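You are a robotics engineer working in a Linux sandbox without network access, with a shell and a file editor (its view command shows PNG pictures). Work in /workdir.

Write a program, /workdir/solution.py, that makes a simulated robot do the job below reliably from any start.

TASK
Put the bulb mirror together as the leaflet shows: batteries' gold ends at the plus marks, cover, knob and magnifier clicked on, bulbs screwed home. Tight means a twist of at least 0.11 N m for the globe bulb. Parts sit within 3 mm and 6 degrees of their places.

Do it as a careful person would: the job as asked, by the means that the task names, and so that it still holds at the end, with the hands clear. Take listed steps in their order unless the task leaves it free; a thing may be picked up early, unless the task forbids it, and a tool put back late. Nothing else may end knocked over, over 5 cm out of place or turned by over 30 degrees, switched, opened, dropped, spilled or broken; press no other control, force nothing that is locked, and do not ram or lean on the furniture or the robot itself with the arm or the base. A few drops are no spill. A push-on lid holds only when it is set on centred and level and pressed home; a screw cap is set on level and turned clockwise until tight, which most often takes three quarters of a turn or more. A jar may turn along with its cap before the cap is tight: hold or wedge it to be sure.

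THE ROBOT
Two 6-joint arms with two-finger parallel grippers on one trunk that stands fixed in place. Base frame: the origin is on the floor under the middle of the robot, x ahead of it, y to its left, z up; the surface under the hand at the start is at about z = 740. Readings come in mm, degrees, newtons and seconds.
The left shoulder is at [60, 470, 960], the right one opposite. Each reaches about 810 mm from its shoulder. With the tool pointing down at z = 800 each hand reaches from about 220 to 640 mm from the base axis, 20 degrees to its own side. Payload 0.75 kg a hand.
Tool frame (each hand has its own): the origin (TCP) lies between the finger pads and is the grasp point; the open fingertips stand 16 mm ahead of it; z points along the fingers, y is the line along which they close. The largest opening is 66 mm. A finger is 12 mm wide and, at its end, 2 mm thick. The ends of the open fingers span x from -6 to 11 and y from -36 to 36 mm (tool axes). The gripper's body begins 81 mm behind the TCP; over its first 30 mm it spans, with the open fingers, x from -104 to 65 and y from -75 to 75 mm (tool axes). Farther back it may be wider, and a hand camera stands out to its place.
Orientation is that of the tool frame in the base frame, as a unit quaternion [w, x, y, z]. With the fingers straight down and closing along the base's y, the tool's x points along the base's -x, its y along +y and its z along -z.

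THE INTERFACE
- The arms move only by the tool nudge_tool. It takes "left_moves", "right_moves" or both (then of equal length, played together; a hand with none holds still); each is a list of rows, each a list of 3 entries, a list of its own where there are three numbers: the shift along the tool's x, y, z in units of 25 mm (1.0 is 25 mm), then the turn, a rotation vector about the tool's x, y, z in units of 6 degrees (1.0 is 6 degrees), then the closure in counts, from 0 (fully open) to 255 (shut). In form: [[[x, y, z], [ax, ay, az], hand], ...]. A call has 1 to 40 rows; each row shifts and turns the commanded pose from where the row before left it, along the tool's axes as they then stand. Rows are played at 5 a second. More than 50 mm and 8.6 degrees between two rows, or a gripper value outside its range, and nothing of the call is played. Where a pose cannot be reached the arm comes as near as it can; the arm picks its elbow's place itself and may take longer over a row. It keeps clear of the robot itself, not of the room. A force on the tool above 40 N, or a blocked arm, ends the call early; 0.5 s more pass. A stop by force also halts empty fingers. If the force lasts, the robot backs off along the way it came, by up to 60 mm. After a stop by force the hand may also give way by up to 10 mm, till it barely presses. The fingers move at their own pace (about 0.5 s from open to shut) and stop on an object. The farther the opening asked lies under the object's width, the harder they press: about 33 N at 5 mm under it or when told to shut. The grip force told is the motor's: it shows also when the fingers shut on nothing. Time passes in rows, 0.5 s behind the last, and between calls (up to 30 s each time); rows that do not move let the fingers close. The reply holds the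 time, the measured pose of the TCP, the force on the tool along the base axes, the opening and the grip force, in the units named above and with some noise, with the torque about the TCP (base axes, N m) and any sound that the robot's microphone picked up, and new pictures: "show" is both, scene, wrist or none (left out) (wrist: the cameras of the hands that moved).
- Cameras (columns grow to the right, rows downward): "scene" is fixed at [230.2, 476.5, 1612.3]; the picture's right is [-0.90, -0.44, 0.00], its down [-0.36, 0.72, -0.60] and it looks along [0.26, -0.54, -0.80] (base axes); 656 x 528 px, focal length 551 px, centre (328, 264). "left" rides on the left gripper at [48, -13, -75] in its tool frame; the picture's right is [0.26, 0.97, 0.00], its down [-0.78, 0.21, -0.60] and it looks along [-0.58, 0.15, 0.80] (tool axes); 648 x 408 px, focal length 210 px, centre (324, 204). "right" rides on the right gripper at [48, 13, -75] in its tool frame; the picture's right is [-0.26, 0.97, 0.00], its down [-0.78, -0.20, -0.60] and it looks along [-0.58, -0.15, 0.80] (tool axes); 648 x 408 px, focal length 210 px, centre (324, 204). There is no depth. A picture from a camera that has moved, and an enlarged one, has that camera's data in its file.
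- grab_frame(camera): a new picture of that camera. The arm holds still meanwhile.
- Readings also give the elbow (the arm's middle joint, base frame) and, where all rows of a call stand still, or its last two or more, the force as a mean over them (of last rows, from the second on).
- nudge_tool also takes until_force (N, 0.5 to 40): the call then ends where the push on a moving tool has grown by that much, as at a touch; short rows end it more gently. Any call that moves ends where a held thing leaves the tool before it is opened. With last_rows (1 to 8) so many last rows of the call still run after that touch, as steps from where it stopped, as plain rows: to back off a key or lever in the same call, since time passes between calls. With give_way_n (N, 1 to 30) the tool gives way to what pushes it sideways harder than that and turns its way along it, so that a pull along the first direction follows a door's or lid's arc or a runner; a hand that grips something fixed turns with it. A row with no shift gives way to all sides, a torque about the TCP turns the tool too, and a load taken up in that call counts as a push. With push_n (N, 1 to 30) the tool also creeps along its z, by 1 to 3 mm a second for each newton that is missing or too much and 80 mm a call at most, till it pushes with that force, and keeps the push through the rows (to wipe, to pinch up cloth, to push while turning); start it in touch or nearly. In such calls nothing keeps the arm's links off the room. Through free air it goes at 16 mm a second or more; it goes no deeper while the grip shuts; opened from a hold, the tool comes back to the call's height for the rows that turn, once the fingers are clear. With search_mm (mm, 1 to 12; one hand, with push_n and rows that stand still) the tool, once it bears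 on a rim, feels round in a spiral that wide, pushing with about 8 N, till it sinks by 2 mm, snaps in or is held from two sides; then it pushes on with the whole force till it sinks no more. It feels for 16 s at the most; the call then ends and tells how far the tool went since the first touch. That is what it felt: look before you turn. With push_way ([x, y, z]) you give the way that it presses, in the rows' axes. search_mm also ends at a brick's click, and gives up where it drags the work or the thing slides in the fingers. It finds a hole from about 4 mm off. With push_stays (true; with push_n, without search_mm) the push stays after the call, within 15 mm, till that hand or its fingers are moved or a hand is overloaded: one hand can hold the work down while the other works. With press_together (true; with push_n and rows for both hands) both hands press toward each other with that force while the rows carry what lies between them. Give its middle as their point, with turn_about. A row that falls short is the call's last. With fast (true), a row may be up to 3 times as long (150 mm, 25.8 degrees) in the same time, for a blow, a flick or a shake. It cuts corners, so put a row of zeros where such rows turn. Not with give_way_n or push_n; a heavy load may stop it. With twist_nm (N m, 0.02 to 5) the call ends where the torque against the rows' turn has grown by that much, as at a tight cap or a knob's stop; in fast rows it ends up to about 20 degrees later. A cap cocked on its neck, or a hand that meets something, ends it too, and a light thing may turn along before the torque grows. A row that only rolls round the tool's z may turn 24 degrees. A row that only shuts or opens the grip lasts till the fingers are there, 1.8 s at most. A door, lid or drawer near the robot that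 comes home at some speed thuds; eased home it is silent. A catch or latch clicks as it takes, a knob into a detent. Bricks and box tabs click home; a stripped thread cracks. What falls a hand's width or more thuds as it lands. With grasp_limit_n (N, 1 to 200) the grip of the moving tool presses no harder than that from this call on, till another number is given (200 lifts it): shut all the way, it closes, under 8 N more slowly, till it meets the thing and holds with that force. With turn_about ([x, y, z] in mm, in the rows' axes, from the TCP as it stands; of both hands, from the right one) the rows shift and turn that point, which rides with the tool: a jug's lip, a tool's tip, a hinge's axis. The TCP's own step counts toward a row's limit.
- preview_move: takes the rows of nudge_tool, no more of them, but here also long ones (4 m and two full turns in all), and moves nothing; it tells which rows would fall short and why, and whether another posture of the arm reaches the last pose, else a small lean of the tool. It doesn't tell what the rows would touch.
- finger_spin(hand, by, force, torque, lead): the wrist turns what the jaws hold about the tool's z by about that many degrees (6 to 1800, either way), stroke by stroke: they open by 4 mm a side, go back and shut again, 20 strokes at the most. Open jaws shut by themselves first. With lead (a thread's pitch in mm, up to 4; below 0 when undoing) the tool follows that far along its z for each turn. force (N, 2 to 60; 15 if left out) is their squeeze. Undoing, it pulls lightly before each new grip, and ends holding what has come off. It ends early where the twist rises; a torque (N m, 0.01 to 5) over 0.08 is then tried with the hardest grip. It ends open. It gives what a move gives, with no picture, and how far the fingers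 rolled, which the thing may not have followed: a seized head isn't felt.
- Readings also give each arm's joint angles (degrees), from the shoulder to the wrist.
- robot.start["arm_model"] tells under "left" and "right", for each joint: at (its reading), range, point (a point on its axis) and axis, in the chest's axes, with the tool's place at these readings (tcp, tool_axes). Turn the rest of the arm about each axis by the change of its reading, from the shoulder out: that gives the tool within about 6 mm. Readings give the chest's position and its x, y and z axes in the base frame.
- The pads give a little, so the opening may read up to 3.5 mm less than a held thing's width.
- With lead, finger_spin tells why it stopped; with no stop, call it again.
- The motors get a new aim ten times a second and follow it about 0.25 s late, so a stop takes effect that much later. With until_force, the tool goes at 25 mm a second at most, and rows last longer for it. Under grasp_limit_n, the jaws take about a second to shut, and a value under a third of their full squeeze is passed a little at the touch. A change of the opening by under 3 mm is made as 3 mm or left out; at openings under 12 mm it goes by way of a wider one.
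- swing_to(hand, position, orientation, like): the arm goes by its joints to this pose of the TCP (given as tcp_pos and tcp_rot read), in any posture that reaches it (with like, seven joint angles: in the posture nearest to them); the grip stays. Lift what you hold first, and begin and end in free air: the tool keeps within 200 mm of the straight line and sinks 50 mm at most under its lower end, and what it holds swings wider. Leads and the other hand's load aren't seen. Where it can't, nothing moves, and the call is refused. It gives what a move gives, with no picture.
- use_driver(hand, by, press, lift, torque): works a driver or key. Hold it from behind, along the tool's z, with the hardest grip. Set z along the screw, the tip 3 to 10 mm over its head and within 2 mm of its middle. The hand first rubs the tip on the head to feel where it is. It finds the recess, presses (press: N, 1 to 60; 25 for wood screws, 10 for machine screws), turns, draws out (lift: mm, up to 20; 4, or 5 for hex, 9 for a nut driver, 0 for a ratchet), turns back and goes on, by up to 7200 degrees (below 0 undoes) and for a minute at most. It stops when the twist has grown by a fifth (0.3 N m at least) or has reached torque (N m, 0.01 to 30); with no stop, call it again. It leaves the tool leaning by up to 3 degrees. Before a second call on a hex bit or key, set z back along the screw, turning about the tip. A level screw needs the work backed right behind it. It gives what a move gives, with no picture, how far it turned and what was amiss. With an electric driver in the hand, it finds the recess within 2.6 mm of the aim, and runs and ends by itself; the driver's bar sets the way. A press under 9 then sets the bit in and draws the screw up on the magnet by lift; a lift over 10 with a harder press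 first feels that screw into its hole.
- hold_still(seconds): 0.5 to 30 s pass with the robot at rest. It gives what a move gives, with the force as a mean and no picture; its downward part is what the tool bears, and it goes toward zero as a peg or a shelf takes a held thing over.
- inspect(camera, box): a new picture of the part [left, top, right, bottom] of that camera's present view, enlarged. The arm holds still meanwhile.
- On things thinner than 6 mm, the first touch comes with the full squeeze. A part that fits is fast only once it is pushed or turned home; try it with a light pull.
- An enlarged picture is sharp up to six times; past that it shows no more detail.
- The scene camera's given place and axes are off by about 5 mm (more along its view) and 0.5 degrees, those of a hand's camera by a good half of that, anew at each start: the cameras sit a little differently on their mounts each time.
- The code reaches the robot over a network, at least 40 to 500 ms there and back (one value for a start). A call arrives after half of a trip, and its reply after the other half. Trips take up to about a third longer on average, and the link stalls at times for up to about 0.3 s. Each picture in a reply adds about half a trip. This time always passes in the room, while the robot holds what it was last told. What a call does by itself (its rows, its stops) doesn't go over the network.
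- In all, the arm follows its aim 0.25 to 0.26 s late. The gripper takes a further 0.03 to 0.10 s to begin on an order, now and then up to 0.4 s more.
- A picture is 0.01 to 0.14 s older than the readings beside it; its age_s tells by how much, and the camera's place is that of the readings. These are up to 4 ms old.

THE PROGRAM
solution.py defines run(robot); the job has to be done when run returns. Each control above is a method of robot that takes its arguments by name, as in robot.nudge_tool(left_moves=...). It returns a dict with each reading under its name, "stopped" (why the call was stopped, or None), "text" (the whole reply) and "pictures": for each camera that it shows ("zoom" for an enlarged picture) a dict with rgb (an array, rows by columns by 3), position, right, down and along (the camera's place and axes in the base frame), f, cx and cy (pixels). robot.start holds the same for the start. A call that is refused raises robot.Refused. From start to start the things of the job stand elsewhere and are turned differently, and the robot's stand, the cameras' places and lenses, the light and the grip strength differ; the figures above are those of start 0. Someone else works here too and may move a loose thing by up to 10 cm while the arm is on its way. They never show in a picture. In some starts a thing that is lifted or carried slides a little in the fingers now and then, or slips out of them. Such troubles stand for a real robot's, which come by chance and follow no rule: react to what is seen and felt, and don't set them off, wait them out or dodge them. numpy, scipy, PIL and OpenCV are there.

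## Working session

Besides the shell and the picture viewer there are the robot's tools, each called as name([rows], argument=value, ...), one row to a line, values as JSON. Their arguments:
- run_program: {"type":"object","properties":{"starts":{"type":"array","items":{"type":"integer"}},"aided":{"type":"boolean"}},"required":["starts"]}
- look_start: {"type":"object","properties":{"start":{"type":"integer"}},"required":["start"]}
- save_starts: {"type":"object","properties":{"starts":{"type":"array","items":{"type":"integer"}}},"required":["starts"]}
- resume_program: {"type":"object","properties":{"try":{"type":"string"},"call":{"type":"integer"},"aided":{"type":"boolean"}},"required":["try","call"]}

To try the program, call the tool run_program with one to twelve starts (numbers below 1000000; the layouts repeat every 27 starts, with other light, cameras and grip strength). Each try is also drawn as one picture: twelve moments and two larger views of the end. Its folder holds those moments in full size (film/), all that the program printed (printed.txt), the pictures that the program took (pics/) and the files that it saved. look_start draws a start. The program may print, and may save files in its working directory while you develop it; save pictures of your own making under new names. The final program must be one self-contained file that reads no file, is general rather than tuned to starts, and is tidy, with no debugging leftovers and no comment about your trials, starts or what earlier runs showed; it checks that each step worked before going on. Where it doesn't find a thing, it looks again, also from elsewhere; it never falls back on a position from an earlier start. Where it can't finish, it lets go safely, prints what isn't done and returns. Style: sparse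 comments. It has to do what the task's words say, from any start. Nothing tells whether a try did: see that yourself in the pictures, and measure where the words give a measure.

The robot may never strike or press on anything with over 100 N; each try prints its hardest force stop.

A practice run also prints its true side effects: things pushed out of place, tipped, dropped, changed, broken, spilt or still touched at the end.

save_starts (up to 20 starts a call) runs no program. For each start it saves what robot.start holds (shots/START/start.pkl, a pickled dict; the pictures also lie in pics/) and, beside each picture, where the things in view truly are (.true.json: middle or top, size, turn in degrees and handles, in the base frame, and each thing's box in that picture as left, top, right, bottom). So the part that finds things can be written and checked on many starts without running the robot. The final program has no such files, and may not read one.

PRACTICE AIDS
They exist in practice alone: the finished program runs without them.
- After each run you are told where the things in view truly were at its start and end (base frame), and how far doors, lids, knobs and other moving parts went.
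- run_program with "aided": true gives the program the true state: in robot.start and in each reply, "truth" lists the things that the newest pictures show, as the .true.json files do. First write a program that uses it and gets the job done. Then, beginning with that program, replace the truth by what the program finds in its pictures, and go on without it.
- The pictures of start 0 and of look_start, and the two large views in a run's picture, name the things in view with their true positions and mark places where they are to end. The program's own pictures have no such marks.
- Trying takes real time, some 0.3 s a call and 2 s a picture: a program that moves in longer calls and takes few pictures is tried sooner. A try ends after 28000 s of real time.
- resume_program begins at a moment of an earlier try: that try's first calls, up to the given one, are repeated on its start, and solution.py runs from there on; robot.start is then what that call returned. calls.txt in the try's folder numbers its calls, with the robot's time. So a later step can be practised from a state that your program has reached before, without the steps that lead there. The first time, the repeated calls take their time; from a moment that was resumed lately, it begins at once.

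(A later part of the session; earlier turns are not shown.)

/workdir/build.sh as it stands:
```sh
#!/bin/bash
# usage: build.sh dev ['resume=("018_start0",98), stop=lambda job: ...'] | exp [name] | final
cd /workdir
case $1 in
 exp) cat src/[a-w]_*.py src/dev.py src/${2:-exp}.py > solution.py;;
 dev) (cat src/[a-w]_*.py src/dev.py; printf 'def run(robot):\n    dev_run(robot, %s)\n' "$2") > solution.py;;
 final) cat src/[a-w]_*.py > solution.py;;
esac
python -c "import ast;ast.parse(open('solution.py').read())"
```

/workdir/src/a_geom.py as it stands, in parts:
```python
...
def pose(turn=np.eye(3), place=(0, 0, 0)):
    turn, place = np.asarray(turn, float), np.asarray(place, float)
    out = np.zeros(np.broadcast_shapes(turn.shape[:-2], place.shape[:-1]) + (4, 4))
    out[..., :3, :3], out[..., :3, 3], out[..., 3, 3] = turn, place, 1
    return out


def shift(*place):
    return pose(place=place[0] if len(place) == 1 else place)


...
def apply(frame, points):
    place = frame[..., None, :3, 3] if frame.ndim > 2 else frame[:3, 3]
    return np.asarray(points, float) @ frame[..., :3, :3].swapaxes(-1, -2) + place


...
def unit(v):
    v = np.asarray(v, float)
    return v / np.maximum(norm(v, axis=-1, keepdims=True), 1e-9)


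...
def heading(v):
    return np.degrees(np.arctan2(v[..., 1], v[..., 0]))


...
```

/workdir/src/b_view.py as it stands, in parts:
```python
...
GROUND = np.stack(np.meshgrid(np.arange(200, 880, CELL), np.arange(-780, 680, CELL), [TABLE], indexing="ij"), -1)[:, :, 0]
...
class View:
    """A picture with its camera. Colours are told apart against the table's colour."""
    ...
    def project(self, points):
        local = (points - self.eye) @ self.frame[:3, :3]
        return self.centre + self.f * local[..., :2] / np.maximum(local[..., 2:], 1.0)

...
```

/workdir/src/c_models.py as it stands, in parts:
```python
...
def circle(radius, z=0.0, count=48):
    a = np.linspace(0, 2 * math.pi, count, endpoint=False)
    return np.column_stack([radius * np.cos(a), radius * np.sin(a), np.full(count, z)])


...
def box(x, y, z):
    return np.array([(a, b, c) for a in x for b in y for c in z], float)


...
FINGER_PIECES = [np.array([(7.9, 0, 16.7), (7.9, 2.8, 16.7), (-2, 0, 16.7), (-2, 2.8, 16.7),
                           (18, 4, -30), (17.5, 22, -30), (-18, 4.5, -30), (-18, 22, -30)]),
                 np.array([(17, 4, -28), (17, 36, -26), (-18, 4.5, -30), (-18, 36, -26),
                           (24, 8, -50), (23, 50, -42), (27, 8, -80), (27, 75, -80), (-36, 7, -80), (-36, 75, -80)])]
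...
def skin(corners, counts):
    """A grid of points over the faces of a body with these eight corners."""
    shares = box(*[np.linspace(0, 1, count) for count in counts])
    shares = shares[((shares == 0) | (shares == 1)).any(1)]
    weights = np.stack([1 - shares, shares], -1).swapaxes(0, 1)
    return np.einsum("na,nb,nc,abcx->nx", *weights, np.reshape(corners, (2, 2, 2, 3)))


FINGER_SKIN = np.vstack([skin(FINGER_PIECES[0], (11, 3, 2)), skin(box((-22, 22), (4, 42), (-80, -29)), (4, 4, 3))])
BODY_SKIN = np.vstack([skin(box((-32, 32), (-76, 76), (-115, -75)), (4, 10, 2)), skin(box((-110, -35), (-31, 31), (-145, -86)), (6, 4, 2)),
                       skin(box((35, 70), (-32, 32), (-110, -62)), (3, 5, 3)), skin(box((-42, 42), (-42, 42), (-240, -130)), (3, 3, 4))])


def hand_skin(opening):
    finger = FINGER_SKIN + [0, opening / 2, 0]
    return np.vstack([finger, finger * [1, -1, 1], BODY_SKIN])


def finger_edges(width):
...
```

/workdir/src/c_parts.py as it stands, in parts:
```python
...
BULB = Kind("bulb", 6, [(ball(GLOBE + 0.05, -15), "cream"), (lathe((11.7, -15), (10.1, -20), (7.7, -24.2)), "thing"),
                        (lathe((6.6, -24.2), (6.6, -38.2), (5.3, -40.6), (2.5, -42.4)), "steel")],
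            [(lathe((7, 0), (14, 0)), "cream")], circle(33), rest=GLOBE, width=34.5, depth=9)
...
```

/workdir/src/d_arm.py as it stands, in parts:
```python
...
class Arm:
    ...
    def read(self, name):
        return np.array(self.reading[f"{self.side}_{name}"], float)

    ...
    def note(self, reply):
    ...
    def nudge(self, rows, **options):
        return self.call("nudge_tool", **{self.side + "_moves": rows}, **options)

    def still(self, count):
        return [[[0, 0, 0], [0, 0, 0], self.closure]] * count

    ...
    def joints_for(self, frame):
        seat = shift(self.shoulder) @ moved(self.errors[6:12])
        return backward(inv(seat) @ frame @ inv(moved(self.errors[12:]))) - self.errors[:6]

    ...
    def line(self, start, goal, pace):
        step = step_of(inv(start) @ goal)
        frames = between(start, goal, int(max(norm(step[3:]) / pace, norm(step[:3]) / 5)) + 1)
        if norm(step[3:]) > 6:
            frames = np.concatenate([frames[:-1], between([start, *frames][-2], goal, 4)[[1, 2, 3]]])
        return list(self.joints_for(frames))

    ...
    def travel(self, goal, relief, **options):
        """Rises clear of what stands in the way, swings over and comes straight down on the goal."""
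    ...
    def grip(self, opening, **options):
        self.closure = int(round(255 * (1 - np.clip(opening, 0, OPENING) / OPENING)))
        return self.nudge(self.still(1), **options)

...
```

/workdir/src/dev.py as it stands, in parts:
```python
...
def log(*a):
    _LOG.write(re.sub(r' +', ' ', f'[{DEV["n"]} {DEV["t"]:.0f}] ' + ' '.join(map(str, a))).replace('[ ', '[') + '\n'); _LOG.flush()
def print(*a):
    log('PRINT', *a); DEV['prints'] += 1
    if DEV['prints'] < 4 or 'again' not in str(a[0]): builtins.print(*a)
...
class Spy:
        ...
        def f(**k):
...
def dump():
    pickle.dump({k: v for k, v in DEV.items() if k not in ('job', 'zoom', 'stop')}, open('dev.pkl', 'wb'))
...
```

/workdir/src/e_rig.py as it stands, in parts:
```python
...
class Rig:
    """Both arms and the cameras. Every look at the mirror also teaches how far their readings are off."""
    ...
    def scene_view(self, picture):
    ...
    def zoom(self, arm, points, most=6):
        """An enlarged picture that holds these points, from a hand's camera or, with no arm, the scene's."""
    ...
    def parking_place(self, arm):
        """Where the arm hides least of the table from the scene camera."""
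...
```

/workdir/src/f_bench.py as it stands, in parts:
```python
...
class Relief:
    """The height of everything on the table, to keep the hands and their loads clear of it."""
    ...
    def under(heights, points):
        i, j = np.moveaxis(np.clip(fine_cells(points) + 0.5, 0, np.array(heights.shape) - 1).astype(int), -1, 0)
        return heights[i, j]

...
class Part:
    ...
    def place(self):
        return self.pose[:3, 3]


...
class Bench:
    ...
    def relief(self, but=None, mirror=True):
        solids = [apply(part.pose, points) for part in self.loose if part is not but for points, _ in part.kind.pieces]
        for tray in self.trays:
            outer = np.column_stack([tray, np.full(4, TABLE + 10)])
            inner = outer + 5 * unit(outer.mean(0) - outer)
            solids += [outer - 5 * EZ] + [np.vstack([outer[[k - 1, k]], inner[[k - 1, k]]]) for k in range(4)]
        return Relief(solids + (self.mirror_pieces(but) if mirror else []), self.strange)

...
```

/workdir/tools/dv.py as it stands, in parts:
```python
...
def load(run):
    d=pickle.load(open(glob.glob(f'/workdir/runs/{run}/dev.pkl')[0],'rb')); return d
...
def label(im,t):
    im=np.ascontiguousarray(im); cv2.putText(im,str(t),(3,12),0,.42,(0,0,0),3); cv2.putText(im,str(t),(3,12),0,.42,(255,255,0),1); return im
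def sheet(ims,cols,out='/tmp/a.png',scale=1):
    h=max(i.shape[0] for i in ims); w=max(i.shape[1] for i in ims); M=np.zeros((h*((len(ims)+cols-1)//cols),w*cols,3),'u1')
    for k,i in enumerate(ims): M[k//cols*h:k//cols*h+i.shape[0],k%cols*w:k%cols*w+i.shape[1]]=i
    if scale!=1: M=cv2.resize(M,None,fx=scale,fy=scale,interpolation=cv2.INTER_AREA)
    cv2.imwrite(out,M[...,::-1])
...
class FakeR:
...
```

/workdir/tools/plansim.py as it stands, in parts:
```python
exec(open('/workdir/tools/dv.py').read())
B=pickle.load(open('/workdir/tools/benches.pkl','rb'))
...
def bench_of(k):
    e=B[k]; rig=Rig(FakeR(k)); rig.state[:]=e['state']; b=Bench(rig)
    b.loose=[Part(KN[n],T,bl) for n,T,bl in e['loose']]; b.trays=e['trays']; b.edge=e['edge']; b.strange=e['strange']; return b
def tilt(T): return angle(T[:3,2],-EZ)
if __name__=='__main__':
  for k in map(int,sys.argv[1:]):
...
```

```bash
cd /workdir && ls runs/020_start4/pics | grep png | awk -F_ '$1>=555 && $1<=610' | tr '\n' ' '; python - <<'E'
import cv2,numpy as np,glob
fs=[f for f in sorted(glob.glob('/workdir/runs/020_start4/pics/*_left.png')) if 555<=int(f.split('/')[-1][:3])<=600]
print(fs)
ims=[cv2.imread(f) for f in fs[:6]]
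rows=[np.hstack(ims[i:i+2]) for i in range(0,len(ims)-1,2)]
cv2.imwrite('/tmp/a.png',np.vstack(rows))
E
```

```text
557_zoom.png 558_left.png 559_zoom.png 571_right.png 572_zoom.png 604_right.png 605_zoom.png 608_left.png 609_zoom.png ['/workdir/runs/020_start4/pics/558_left.png']Traceback (most recent call last):
  File "<stdin>", line 6, in <module>
    return _nx.concatenate(arrs, 0, dtype=dtype, casting=casting)
           ~~~~~~~~~~~~~~~^^^^^^^^^^^^^^^^^^^^^^^^^^^^^^^^^^^^^^^
ValueError: need at least one array to concatenate
```

View /tmp/a.png

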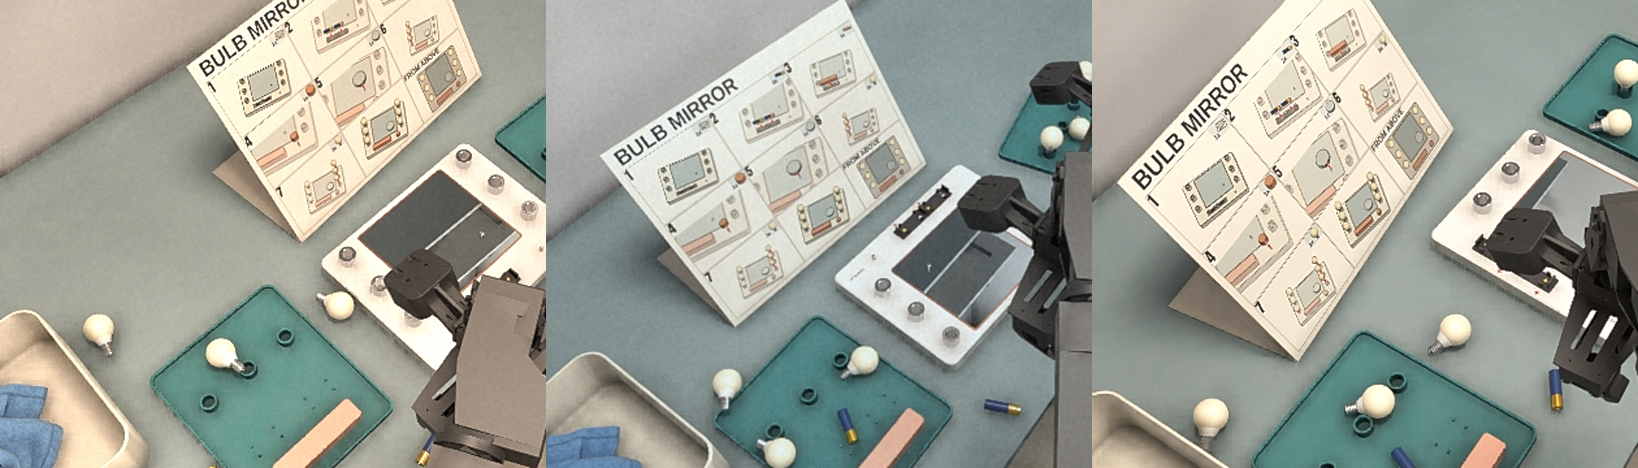

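```bash
cd /workdir && python - <<'E'
import cv2,numpy as np,glob,json
fs=[]
for f in sorted(glob.glob('/workdir/runs/020_start4/pics/*_left.json')):
    if 'true' in f: continue
    j=json.load(open(f))
    p=np.array(j['position'])
    if int(f.split('/')[-1][:3])>540 and p[0]>570 and p[2]<900: fs.append(f); print(f[-14:],p)
ims=[cv2.imread(f[:-4]+'png') for f in fs[:4]]
rows=[np.hstack(ims[i:i+2]) for i in range(0,len(ims)-1,2)]
cv2.imwrite('/tmp/a.png',np.vstack(rows))
E
```

```text
/612_left.json [682.4 254.8 874. ]
/622_left.json [662.7 237.4 857.8]
/634_left.json [618.5 316.6 846.1]
/648_left.json [596.4 279.5 840.2]
```

View /tmp/a.png

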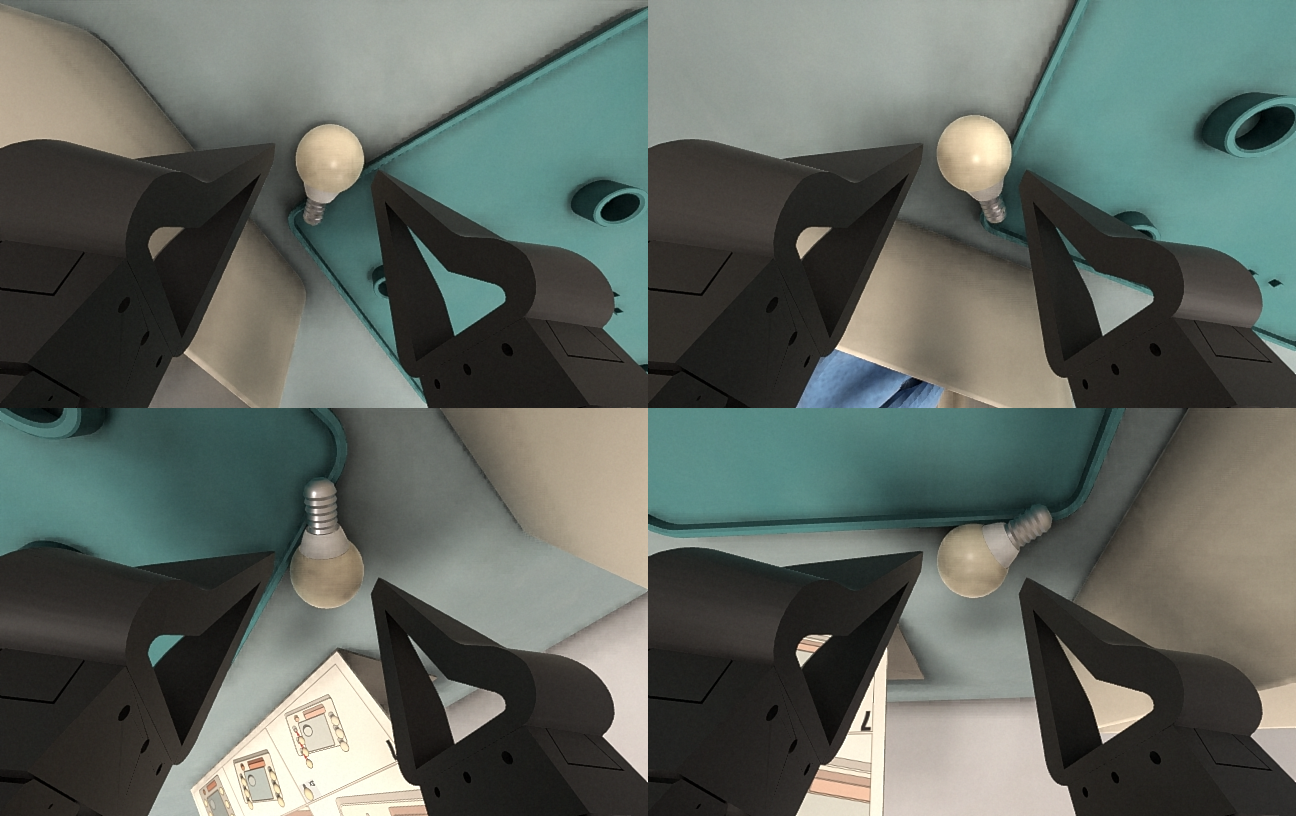

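```bash
cd /workdir && cat > /tmp/t.py <<'E'
exec(open('/workdir/tools/plansim.py').read().split("if __name__")[0])
ims=[]
for k in (1,16,4):
    b=bench_of(k); st=FakeR(k).start; v=b.rig.scene_view(st['pictures']['scene'])
    xs=np.arange(500,880,.8); ys=np.arange(220,600,.8)
    G=np.stack(np.meshgrid(xs,ys,[830.],indexing='ij'),-1)[:,:,0]
    im=v.read(v.raw.astype('f4'),v.project(G)).astype('u1').copy()
    h=Relief.under(b.relief(mirror=False).close,G)
    for lev,col in ((800,(255,0,0)),(850,(255,0,255))):
        cs=cv2.findContours((h>lev).astype('u1'),cv2.RETR_LIST,cv2.CHAIN_APPROX_NONE)[0]; cv2.drawContours(im,cs,-1,col,1)
    for y in range(250,600,50): cv2.line(im,(int((y-220)/.8),0),(int((y-220)/.8),8),(255,255,0),1); cv2.putText(im,str(y),(int((y-220)/.8)-12,20),0,.35,(0,0,255),1)
    for x in range(550,880,50): cv2.putText(im,'-'+str(x),(0,int((x-500)/.8)+4),0,.35,(0,0,255),1)
    for p in b.loose:
        if p.kind is BULB:
            for q,r in ((p.place,19),(apply(p.pose,(0,0,-35)),6)): cv2.circle(im,(int((q[1]-220)/.8),int((q[0]-500)/.8)),int(r/.8),(0,255,0),1)
    ims.append(im)
    print(k,[p.place.round() for p in b.loose if p.place[0]>640 and p.place[1]>200])
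sheet(ims,3)
E
python /tmp/t.py
```

```text
1 [array([765., 325., 759.])]
16 [array([725., 313., 759.])]
4 [array([667., 283., 757.])]
```

View /tmp/a.png

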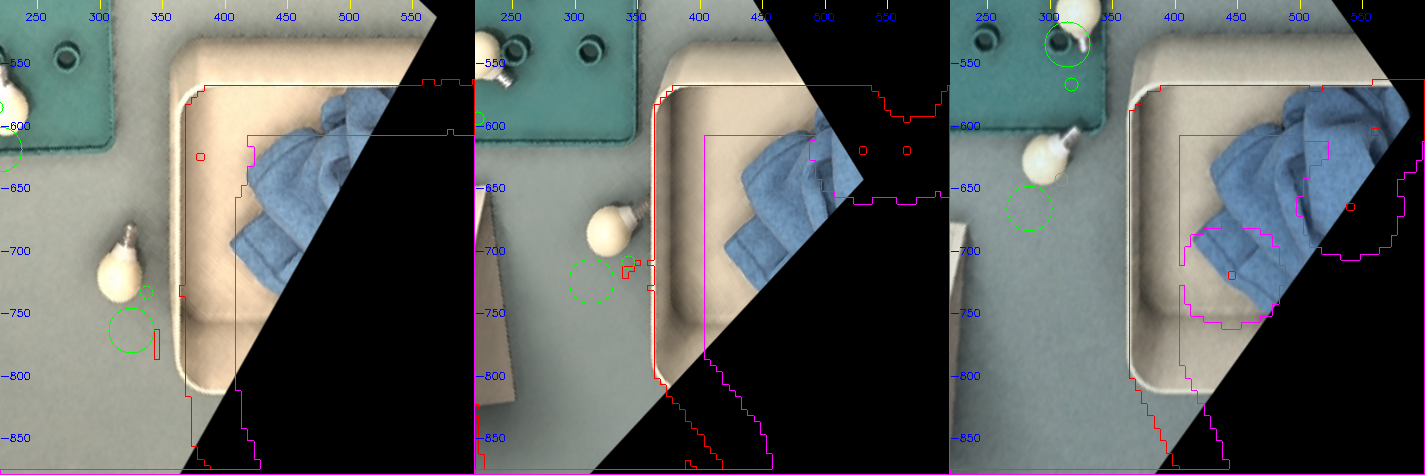

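```bash
cd /workdir && cat > /tmp/t.py <<'E'
exec(open('/workdir/tools/plansim.py').read().split("if __name__")[0])
rng=np.random.default_rng(1)
def tubdist(P):
    # signed clearance to tub wall (rim y=360 at z 830, foot 372)
    wall=372-12*np.clip((P[...,2]-740)/90,0,1)
    d=np.stack([wall-P[...,1],P[...,2]-831,566-P[...,0]],-1)
    return np.where((d>0).any(-1),norm(np.maximum(d,0),axis=-1),d.max(-1))
for k in (1,16):
    b=bench_of(k); arm=b.rig.left
    part=[p for p in b.loose if p.place[0]>640 and p.place[1]>200][0]
    print(k,part.place,part.pose[:3,2])
    for depth,op in ((9,51.5),(12,46)):
        R=Rotation.random(400000,random_state=1).as_matrix(); R=R[R[:,2,2]<-.4]
        F=pose(R,part.place)@shift(-2.6,0,-depth)
        q=arm.joints_for(F); ok=(q[:,2]<172)&(q[:,1]<88)&(abs(q[:,5])<170)&(abs(q[:,3])<110)&(q[:,4]>10); F=F[ok]; q=q[ok]
        P=apply(F,hand_skin(op)); t=tubdist(P).min(1); z=P[...,2].min(1)-740
        ax=apply(inv(F),apply(part.pose,(0,0,-1)))-[2.6,0,depth]
        good=(abs(ax[:,1])<.65)&(z>3)
        for lim in (150,160,165,170):
            m=good&(q[:,2]<lim)
            if m.any():
                i=np.argmax(np.where(m,t,-99)); print('  ',depth,op,'elbow<',lim,'clear %.1f'%t[i],'z %.1f'%z[i],'tilt %.0f az %.0f bank %.0f'%(tilt(F[i]),heading(F[i][:3,2]),np.degrees(np.arcsin(F[i][2,1]))),'xup %.2f'%F[i][2,0],'q',q[i].round(),'cap dir',ax[i], 'pt',hand_skin(op)[tubdist(P[i]).argmin()].round())
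E
python /tmp/t.py
```

```text
bash:  5880 Killed                     python /tmp/t.py
```

```bash
cd /workdir && sed -i 's/Rotation.random(400000/Rotation.random(120000/; s/R=R\[R\[:,2,2\]<-.4\]/R=R[(R[:,2,2]<-.5)\&(R[:,0,2]>0)]/; s/P=apply(F,hand_skin(op))/P=apply(F.astype("f4"),hand_skin(op)).astype("f4")/' /tmp/t.py && free -g | head -2 && python /tmp/t.py
```

```text
               total        used        free      shared  buff/cache   available
Mem:               3           0           3           0           0           3
1 [764.54 324.85 758.96] [ 0.88 -0.36  0.31]Traceback (most recent call last):
  File "/tmp/t.py", line 18, in <module>
    good=(abs(ax[:,1])<.65)&(z>3)
         ~~~~~~~~~~~~~~~~~~^^~~~~
ValueError: operands could not be broadcast together with shapes (2473,3) (2473,) 
```

```bash
cd /workdir && sed -i 's/ax=apply(inv(F),apply(part.pose,(0,0,-1)))-/ax=apply(inv(F),apply(part.pose,[(0,0,-1)]))[:,0]-/; s/Rotation.random(120000/Rotation.random(500000/' /tmp/t.py && python /tmp/t.py
```

```text
1 [764.54 324.85 758.96] [ 0.88 -0.36  0.31]
   9 51.5 elbow< 150 clear -21.1 z 3.5 tilt 54 az 14 bank 7 xup -0.80 q [-19.  82. 149.  59.  33. -65.] cap dir [ 0.78  0.45 -0.44] pt [-22.  68. -29.]
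   9 51.5 elbow< 160 clear -17.8 z 3.5 tilt 50 az 18 bank 14 xup -0.73 q [-20.  86. 160.  49.  41. -48.] cap dir [ 0.85  0.38 -0.36] pt [ 32.  76. -75.]
   9 51.5 elbow< 165 clear -17.8 z 5.2 tilt 50 az 19 bank 10 xup -0.75 q [-20.  87. 162.  48.  43. -52.] cap dir [ 0.82  0.46 -0.35] pt [-22.  68. -29.]
   9 51.5 elbow< 170 clear -17.8 z 5.2 tilt 50 az 19 bank 10 xup -0.75 q [-20.  87. 162.  48.  43. -52.] cap dir [ 0.82  0.46 -0.35] pt [-22.  68. -29.]
   12 46 elbow< 150 clear -17.2 z 3.6 tilt 56 az 17 bank 2 xup -0.83 q [-20.  83. 149.  65.  35. -79.] cap dir [ 0.69  0.57 -0.44] pt [-22.  65. -29.]
   12 46 elbow< 160 clear -12.8 z 4.4 tilt 54 az 22 bank 10 xup -0.79 q [-21.  87. 160.  56.  43. -63.] cap dir [ 0.78  0.51 -0.37] pt [-22.  65. -29.]
   12 46 elbow< 165 clear -12.8 z 4.4 tilt 54 az 22 bank 10 xup -0.79 q [-21.  87. 160.  56.  43. -63.] cap dir [ 0.78  0.51 -0.37] pt [-22.  65. -29.]
   12 46 elbow< 170 clear -12.8 z 4.4 tilt 54 az 22 bank 10 xup -0.79 q [-21.  87. 160.  56.  43. -63.] cap dir [ 0.78  0.51 -0.37] pt [-22.  65. -29.]
16 [724.86 312.96 758.81] [ 0.43 -0.85  0.31]
   9 51.5 elbow< 150 clear -17.0 z 3.1 tilt 35 az 4 bank 13 xup -0.52 q [-18.  76. 146.  22.  40.  -8.] cap dir [0.79 0.61 0.04] pt [ 22.  68. -29.]
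   9 51.5 elbow< 160 clear -16.9 z 3.8 tilt 29 az 6 bank 12 xup -0.44 q [-17.  82. 160.  16.  53.  -3.] cap dir [0.78 0.62 0.1 ] pt [ 22.  68. -29.]
   9 51.5 elbow< 165 clear -16.4 z 3.5 tilt 28 az 8 bank 13 xup -0.42 q [-18.  84. 165.  16.  57.  -1.] cap dir [0.79 0.6  0.13] pt [ 22.  68. -29.]
   9 51.5 elbow< 170 clear -16.4 z 3.5 tilt 28 az 8 bank 13 xup -0.42 q [-18.  84. 165.  16.  57.  -1.] cap dir [0.79 0.6  0.13] pt [ 22.  68. -29.]
   12 46 elbow< 150 clear -7.1 z 3.0 tilt 40 az 22 bank -22 xup 0.51 q [-22.  78. 148.  40.  47. 154.] cap dir [-0.77 -0.61  0.18] pt [-22. -65. -29.]
   12 46 elbow< 160 clear -2.0 z 3.2 tilt 26 az -8 bank -26 xup 0.04 q [ -15.   81.  160.    5.   54. -101.] cap dir [-0.83  0.55  0.04] pt [-110.   31.  -86.]
   12 46 elbow< 165 clear 5.3 z 3.2 tilt 26 az 1 bank -25 xup -0.05 q [ -16.   83.  164.   11.   58. -102.] cap dir [-0.8   0.59  0.1 ] pt [-50.  31. -86.]
   12 46 elbow< 170 clear 7.9 z 3.4 tilt 25 az 5 bank -25 xup -0.08 q [ -16.   86.  170.   12.   62. -101.] cap dir [-0.78  0.61  0.13] pt [-50.  31. -86.]
```

```bash
cd /workdir && cat > src/exp.py <<'E'
def run(robot):
    global _ROBOT
    _ROBOT = robot; rig = Rig(Spy(robot)); arm = rig.right
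    eye = np.array(robot.start['pictures']['scene']['position'])
    relief = Relief([], np.full(GROUND.shape[:2], 880, 'f4'))
    rig.left.travel(rig.parking_place(rig.left), relief)
    p = np.array([470, -120, 990.]); ray = unit(p - eye)
    z = unit(np.array([0.5, 0.6, -0.6]) - ray * (ray @ [0.5, 0.6, -0.6]))
    out = []
    for k, x in enumerate((ray, np.cross(ray, z), -ray)):
        T = pose(np.column_stack([x, np.cross(z, x), z]), p + 50 * z)
        log(arm.joints_for(T))
        arm.travel(T, relief, rest=2)
        for w in ((66, 46, 0) if k != 1 else (46,)):
            arm.grip(w); arm.nudge(arm.still(2))
            v = rig.zoom(None, apply(arm.frame, box((-110, 75), (-85, 85), (-150, 25))))
            out.append((k, arm.width, arm.frame, v.raw, v.frame, v.f, v.centre))
    pickle.dump(out, open('hand.pkl', 'wb'))
E
./build.sh exp
```

```text
(no output)
```

run_program(starts=[0])

```text
start 0: the program ran to its end; ended at 50 s after 30 calls; force stops 0; side effects: none; picture: runs/021_start0/film.png
truly, at the start (base frame, mm): bulb mirror middle [525.0, -100.0, 762.0], turned -90.0 degrees; battery middle [347.0, 133.0, 747.0], turned -170.0 degrees; battery middle [491.0, 73.0, 747.0], turned 1.0 degrees; battery cover middle [437.0, 219.0, 756.0], turned 106.0 degrees; dimmer knob middle [386.0, -294.0, 748.0], turned -58.0 degrees; round magnifier middle [506.0, -521.0, 755.0], turned 7.0 degrees; globe bulb middle [526.0, 309.0, 762.0], turned 63.0 degrees; globe bulb middle [595.0, 297.0, 760.0], turned 105.0 degrees; globe bulb middle [587.0, 152.0, 775.0], turned -85.0 degrees; globe bulb middle [543.0, -378.0, 760.0], turned -85.0 degrees; globe bulb middle [521.0, -449.0, 760.0], turned -173.0 degrees; globe bulb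 middle [580.0, -515.0, 775.0], turned -85.0 degrees; battery tray middle [536.0, 213.0, 749.0], turned -85.0 degrees
truly, at the end (base frame, mm): bulb mirror middle [525.0, -100.0, 762.0], turned -90.0 degrees; battery middle [347.0, 133.0, 747.0], turned -170.0 degrees; battery middle [491.0, 73.0, 747.0], turned 1.0 degrees; battery cover middle [437.0, 219.0, 756.0], turned 106.0 degrees; dimmer knob middle [386.0, -294.0, 748.0], turned -58.0 degrees; round magnifier middle [506.0, -521.0, 755.0], turned 7.0 degrees; globe bulb middle [526.0, 309.0, 762.0], turned 63.0 degrees; globe bulb middle [595.0, 297.0, 760.0], turned 105.0 degrees; globe bulb middle [587.0, 152.0, 775.0], turned -85.0 degrees; globe bulb middle [543.0, -378.0, 760.0], turned -85.0 degrees; globe bulb middle [580.0, -515.0, 775.0], turned -85.0 degrees; battery tray middle [536.0, 213.0, 749.0], turned -85.0 degrees; mirror leaflet middle [846.0, -89.0, 873.0], turned -91.0 degrees; bulb tray middle [530.0, -454.0, 749.0], turned -85.0 degrees; blue pyjama top middle [693.0, 529.0, 776.0], its own corners (two of the hem, then the upper outer ends) [[614.0, 525.0, 745.0], [686.0, 533.0, 745.0], [742.0, 431.0, 745.0], [638.0, 606.0, 745.0]], the middle of its top edge [777.0, 506.0, 749.0], 20% lying open; wash tub middle [690.0, 520.0, 785.0], turned -90.0 degrees
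```

```bash
cd /workdir && cat > /tmp/t.py <<'E'
exec(open('/workdir/tools/dv.py').read())
H=pickle.load(open('runs/021_start0/hand.pkl','rb')); ims=[]
S=2.6
for k,w,T,raw,fr,f,c in H:
    if (k,round(w)) in ((0,0),(2,0),(2,66)) : continue
    v=View(dict(rgb=raw,f=f,cx=c[0]+.5,cy=c[1]+.5),fr)
    u=np.arange(-115,90,1/S); z=np.arange(-170,30,1/S); U,Z=np.meshgrid(u,z)
    P=np.stack([U,0*U,Z] if k==1 else [0*U,U,Z],-1)
    im=v.read(v.raw.astype('f4'),v.project(apply(T,P.reshape(-1,3)).reshape(P.shape)))
    im=(255*(im/255)**.6).astype('u1').copy()
    for a in range(-100,90,20): cv2.line(im,(int((a+115)*S),0),(int((a+115)*S),im.shape[0]),(255,255,0) if a else (255,0,0),1) if a%40==0 else 0; cv2.putText(im,str(a),(int((a+115)*S)-8,im.shape[0]-4),0,.33,(0,0,255),1)
    for a in range(-160,30,20): cv2.line(im,(0,int((a+170)*S)),(im.shape[1],int((a+170)*S)),(255,255,0),1) if a%40==0 else 0; cv2.putText(im,str(a),(0,int((a+170)*S)+3),0,.33,(0,0,255),1)
    ims.append(label(im,f'{k} w{w}'))
print(len(ims)); sheet(ims,2)
E
python /tmp/t.py
```

```text
4
```

View /tmp/a.png

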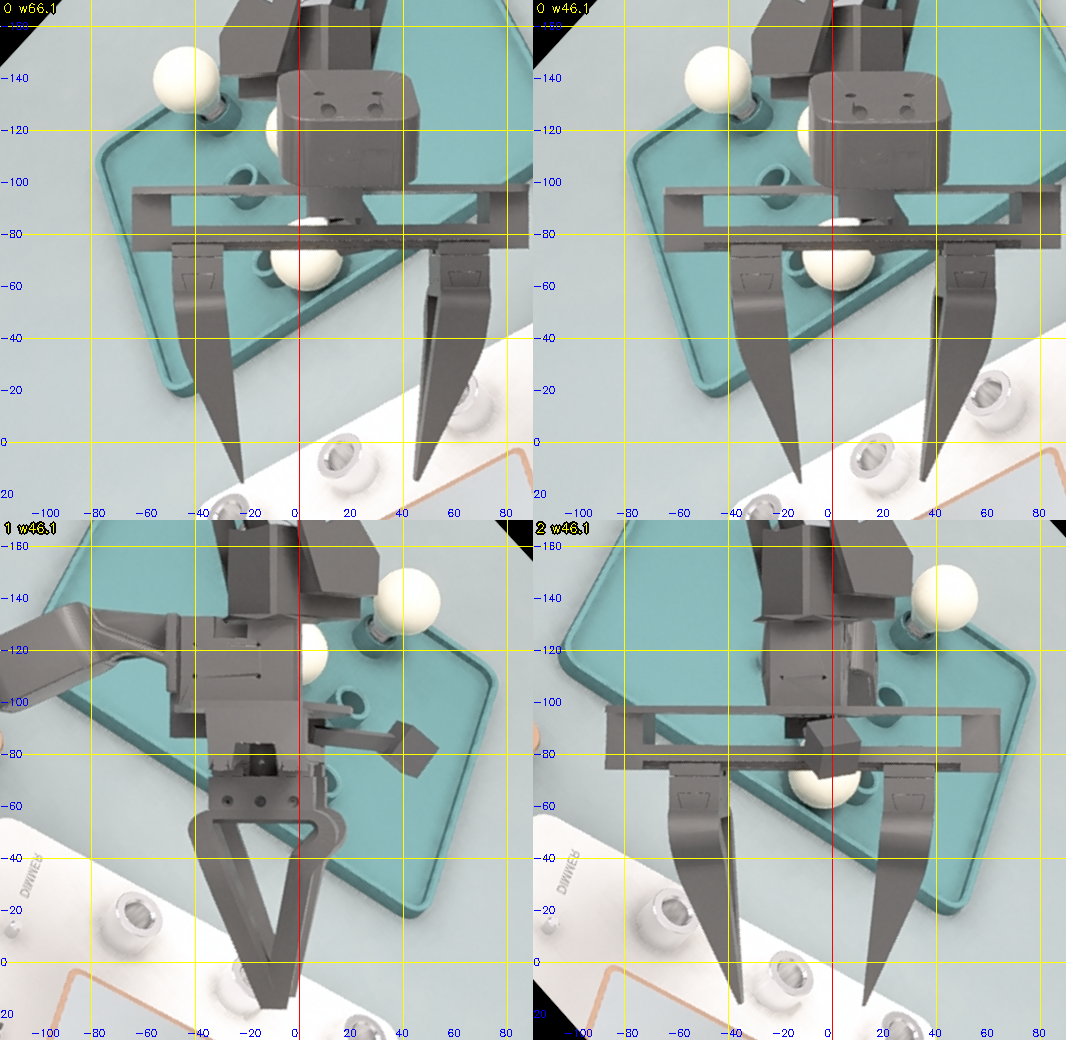

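```bash
cd /workdir && python - <<'E'
import re
p='src/c_models.py'; s=open(p).read()
a=s.index('FINGER_SKIN = np.vstack'); b=s.index('def hand_skin')
s=s[:a]+'''FINGER_SKIN = np.vstack([
    skin(FINGER_PIECES[0], (11, 3, 2)),
    skin(np.vstack([box((-20, 20), (4, 25), (-33,)), box((-28, 32), (6, 28), (-50,))]), (3, 3, 2)),
    skin(box((-22, 22), (6, 28), (-70, -60)), (3, 2, 2))])
BODY_SKIN = np.vstack([
    skin(box((-21, 21), (-76, 76), (-98, -73)), (3, 13, 2)), skin(box((-108, -33), (-24, 24), (-140, -96)), (6, 3, 3)),
    skin(box((30, 68), (-25, 25), (-93, -70)), (3, 4, 2)), skin(box((-38, 38), (-38, 38), (-240, -125)), (3, 3, 4))])


'''+s[b:]
open(p,'w').write(s)
E
cat > /tmp/t.py <<'E'
exec(open('/workdir/tools/plansim.py').read().split("if __name__")[0])
def tubdist(P):
    wall=372-12*np.clip((P[...,2]-740)/90,0,1)
    d=np.stack([wall-P[...,1],P[...,2]-831,566-P[...,0]],-1)
    return np.where((d>0).any(-1),norm(np.maximum(d,0),axis=-1),d.max(-1))
print(len(hand_skin(40)))
for k in (1,16):
    b=bench_of(k); arm=b.rig.left
    part=[p for p in b.loose if p.place[0]>640 and p.place[1]>200][0]
    print(k,part.place,part.pose[:3,2])
    for depth,op in ((11,51.5),(12,46)):
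        R=Rotation.random(500000,random_state=1).as_matrix(); R=R[(R[:,2,2]<-.4)&(R[:,0,2]>0)]
        F=pose(R,part.place)@shift(-2.6,0,-depth)
        q=arm.joints_for(F); ok=(q[:,2]<172)&(q[:,1]<90)&(abs(q[:,5])<170)&(abs(q[:,3])<110)&(q[:,4]>10); F=F[ok]; q=q[ok]
        P=apply(F.astype('f4'),hand_skin(op)).astype('f4'); t=tubdist(P).min(1); z=P[...,2].min(1)-740
        ax=apply(inv(F),apply(part.pose,[(0,0,-1)]))[:,0]-[2.6,0,depth]
        good=(abs(ax[:,1])<.7)&(z>3)
        for lim in (140,150,160,170):
            m=good&(q[:,2]<lim)
            if m.any():
                i=np.argmax(np.where(m,t,-99)); print('  ',depth,op,'elbow<',lim,'clear %.1f'%t[i],'z %.1f'%z[i],'tilt %.0f az %.0f bank %.0f'%(tilt(F[i]),heading(F[i][:3,2]),np.degrees(np.arcsin(F[i][2,1]))),'xup %.2f'%F[i][2,0],'q',q[i].round(),'cap dir',ax[i], 'pt',hand_skin(op)[tubdist(P[i]).argmin()].round())
print(FakeR(0).start['arm_model']['left']['range'])
E
python /tmp/t.py
```

```text
378
1 [764.54 324.85 758.96] [ 0.88 -0.36  0.31]
   11 51.5 elbow< 140 clear -21.1 z 4.8 tilt 55 az 5 bank 14 xup -0.79 q [-17.  78. 139.  69.  21. -62.] cap dir [ 0.83  0.21 -0.52] pt [ 21.  63. -73.]
   11 51.5 elbow< 150 clear -12.9 z 4.0 tilt 49 az 8 bank 15 xup -0.70 q [-17.  81. 149.  43.  30. -34.] cap dir [ 0.89  0.18 -0.42] pt [ 21.  63. -73.]
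   11 51.5 elbow< 160 clear -5.6 z 3.0 tilt 59 az 23 bank 5 xup -0.85 q [-22.  87. 157.  67.  43. -81.] cap dir [ 0.67  0.61 -0.42] pt [  0.  76. -73.]
   11 51.5 elbow< 170 clear -4.2 z 7.3 tilt 57 az 25 bank 2 xup -0.84 q [-22.  90. 163.  61.  46. -79.] cap dir [ 0.63  0.67 -0.38] pt [-21.  76. -73.]
   12 46 elbow< 140 clear -14.9 z 3.1 tilt 56 az 6 bank 21 xup -0.74 q [-18.  78. 139.  69.  22. -54.] cap dir [ 0.85  0.09 -0.52] pt [ 21.  63. -73.]
   12 46 elbow< 150 clear -9.3 z 3.3 tilt 49 az 11 bank 20 xup -0.67 q [-18.  81. 150.  46.  32. -32.] cap dir [ 0.91  0.11 -0.41] pt [ 32.  51. -50.]
   12 46 elbow< 160 clear -4.4 z 3.1 tilt 51 az 20 bank 21 xup -0.69 q [-21.  87. 160.  51.  43. -42.] cap dir [ 0.9   0.26 -0.36] pt [ 21.  76. -73.]
   12 46 elbow< 170 clear -3.0 z 6.8 tilt 57 az 25 bank 5 xup -0.83 q [-22.  90. 163.  61.  46. -75.] cap dir [ 0.68  0.63 -0.38] pt [  0.  76. -73.]
16 [724.86 312.96 758.81] [ 0.43 -0.85  0.31]
   11 51.5 elbow< 140 clear -3.0 z 3.2 tilt 41 az 10 bank -18 xup 0.58 q [-19.  74. 138.  38.  34. 155.] cap dir [-0.78 -0.62  0.06] pt [-28. -54. -50.]
   11 51.5 elbow< 150 clear 0.1 z 4.1 tilt 36 az 16 bank -16 xup 0.53 q [-20.  78. 148.  32.  45. 156.] cap dir [-0.71 -0.69  0.14] pt [-21. -63. -73.]
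   11 51.5 elbow< 160 clear 4.3 z 3.1 tilt 35 az 22 bank -18 xup 0.48 q [-21.  81. 156.  32.  53. 158.] cap dir [-0.71 -0.67  0.2 ] pt [-28. -54. -50.]
   11 51.5 elbow< 170 clear 5.2 z 3.6 tilt 33 az 23 bank -17 xup 0.46 q [-21.  84. 162.  29.  58. 159.] cap dir [-0.68 -0.69  0.23] pt [-28. -54. -50.]
   12 46 elbow< 140 clear 1.9 z 3.1 tilt 43 az 13 bank 21 xup -0.58 q [-20.  74. 139.  44.  35. -28.] cap dir [0.8  0.59 0.07] pt [ 32.  51. -50.]
   12 46 elbow< 150 clear 5.6 z 3.6 tilt 41 az 24 bank -21 xup 0.55 q [-22.  79. 150.  43.  49. 146.] cap dir [-0.71 -0.68  0.21] pt [-21. -63. -73.]
   12 46 elbow< 160 clear 10.1 z 3.2 tilt 26 az -8 bank -26 xup 0.04 q [ -15.   81.  160.    5.   54. -101.] cap dir [-0.83  0.55  0.04] pt [-108.   24.  -96.]
   12 46 elbow< 170 clear 18.5 z 3.3 tilt 25 az 5 bank -25 xup -0.06 q [ -16.   85.  169.   12.   61. -104.] cap dir [-0.81  0.58  0.12] pt [-48.  24. -96.]
[[-175.0, 175.0], [-104.0, 70.0], [0.0, 0.0], [2.0, 178.0], [-175.0, 175.0], [-105.0, 126.0], [-175.0, 175.0]]
```

```bash
cd /workdir && cat > /tmp/t.py <<'E'
exec(open('/workdir/tools/dv.py').read())
d=load('020_start0'); arm=Rig(FakeR(0)).left
rows=[]
for n,name,k,r in d['rec'][::6]:
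    if 'left_tcp_pos' in r:
        arm.note(r); rows.append(np.r_[arm.q,r['left_joint angles']])
rows=np.array(rows); rows=rows[np.argsort(rows[:,1])]
print(rows[np.r_[0:len(rows):14,-3:0]].round(0))
E
python /tmp/t.py
```

```text
[[  12.  -10.   57.   -2.   68.   -1.  -12.  -21.    0.  134.    2.   68.    2.]
 [  12.   -9.   57.   -2.   68.   -1.  -12.  -21.    0.  134.    2.   68.    2.]
 [  12.   -9.   56.   -3.   68.   -1.  -12.  -21.    0.  135.    3.   68.    1.]
 [  12.   -9.   56.   -3.   68.   -1.  -12.  -21.    0.  135.    3.   68.    1.]
 [  12.   -9.   57.   -2.   67.   -1.  -12.  -20.    0.  134.    2.   68.    1.]
 [  11.   -9.   57.   -2.   67.   -2.  -11.  -20.    0.  134.    2.   68.    2.]
 [ -60.   61.  129.   -5.   65.   38.   60.   50.    0.   62.    6.   65.  -38.]
 [ -50.   66.  147.    5.   59.  -43.   50.   55.    0.   44.   -5.   59.   43.]
 [ -61.   66.  138.  -13.   61.   40.   61.   55.    0.   54.   13.   61.  -40.]
 [ -18.   67.  136.   -1.   67. -129.   18.   56.    0.   56.    1.   67.  129.]]
```

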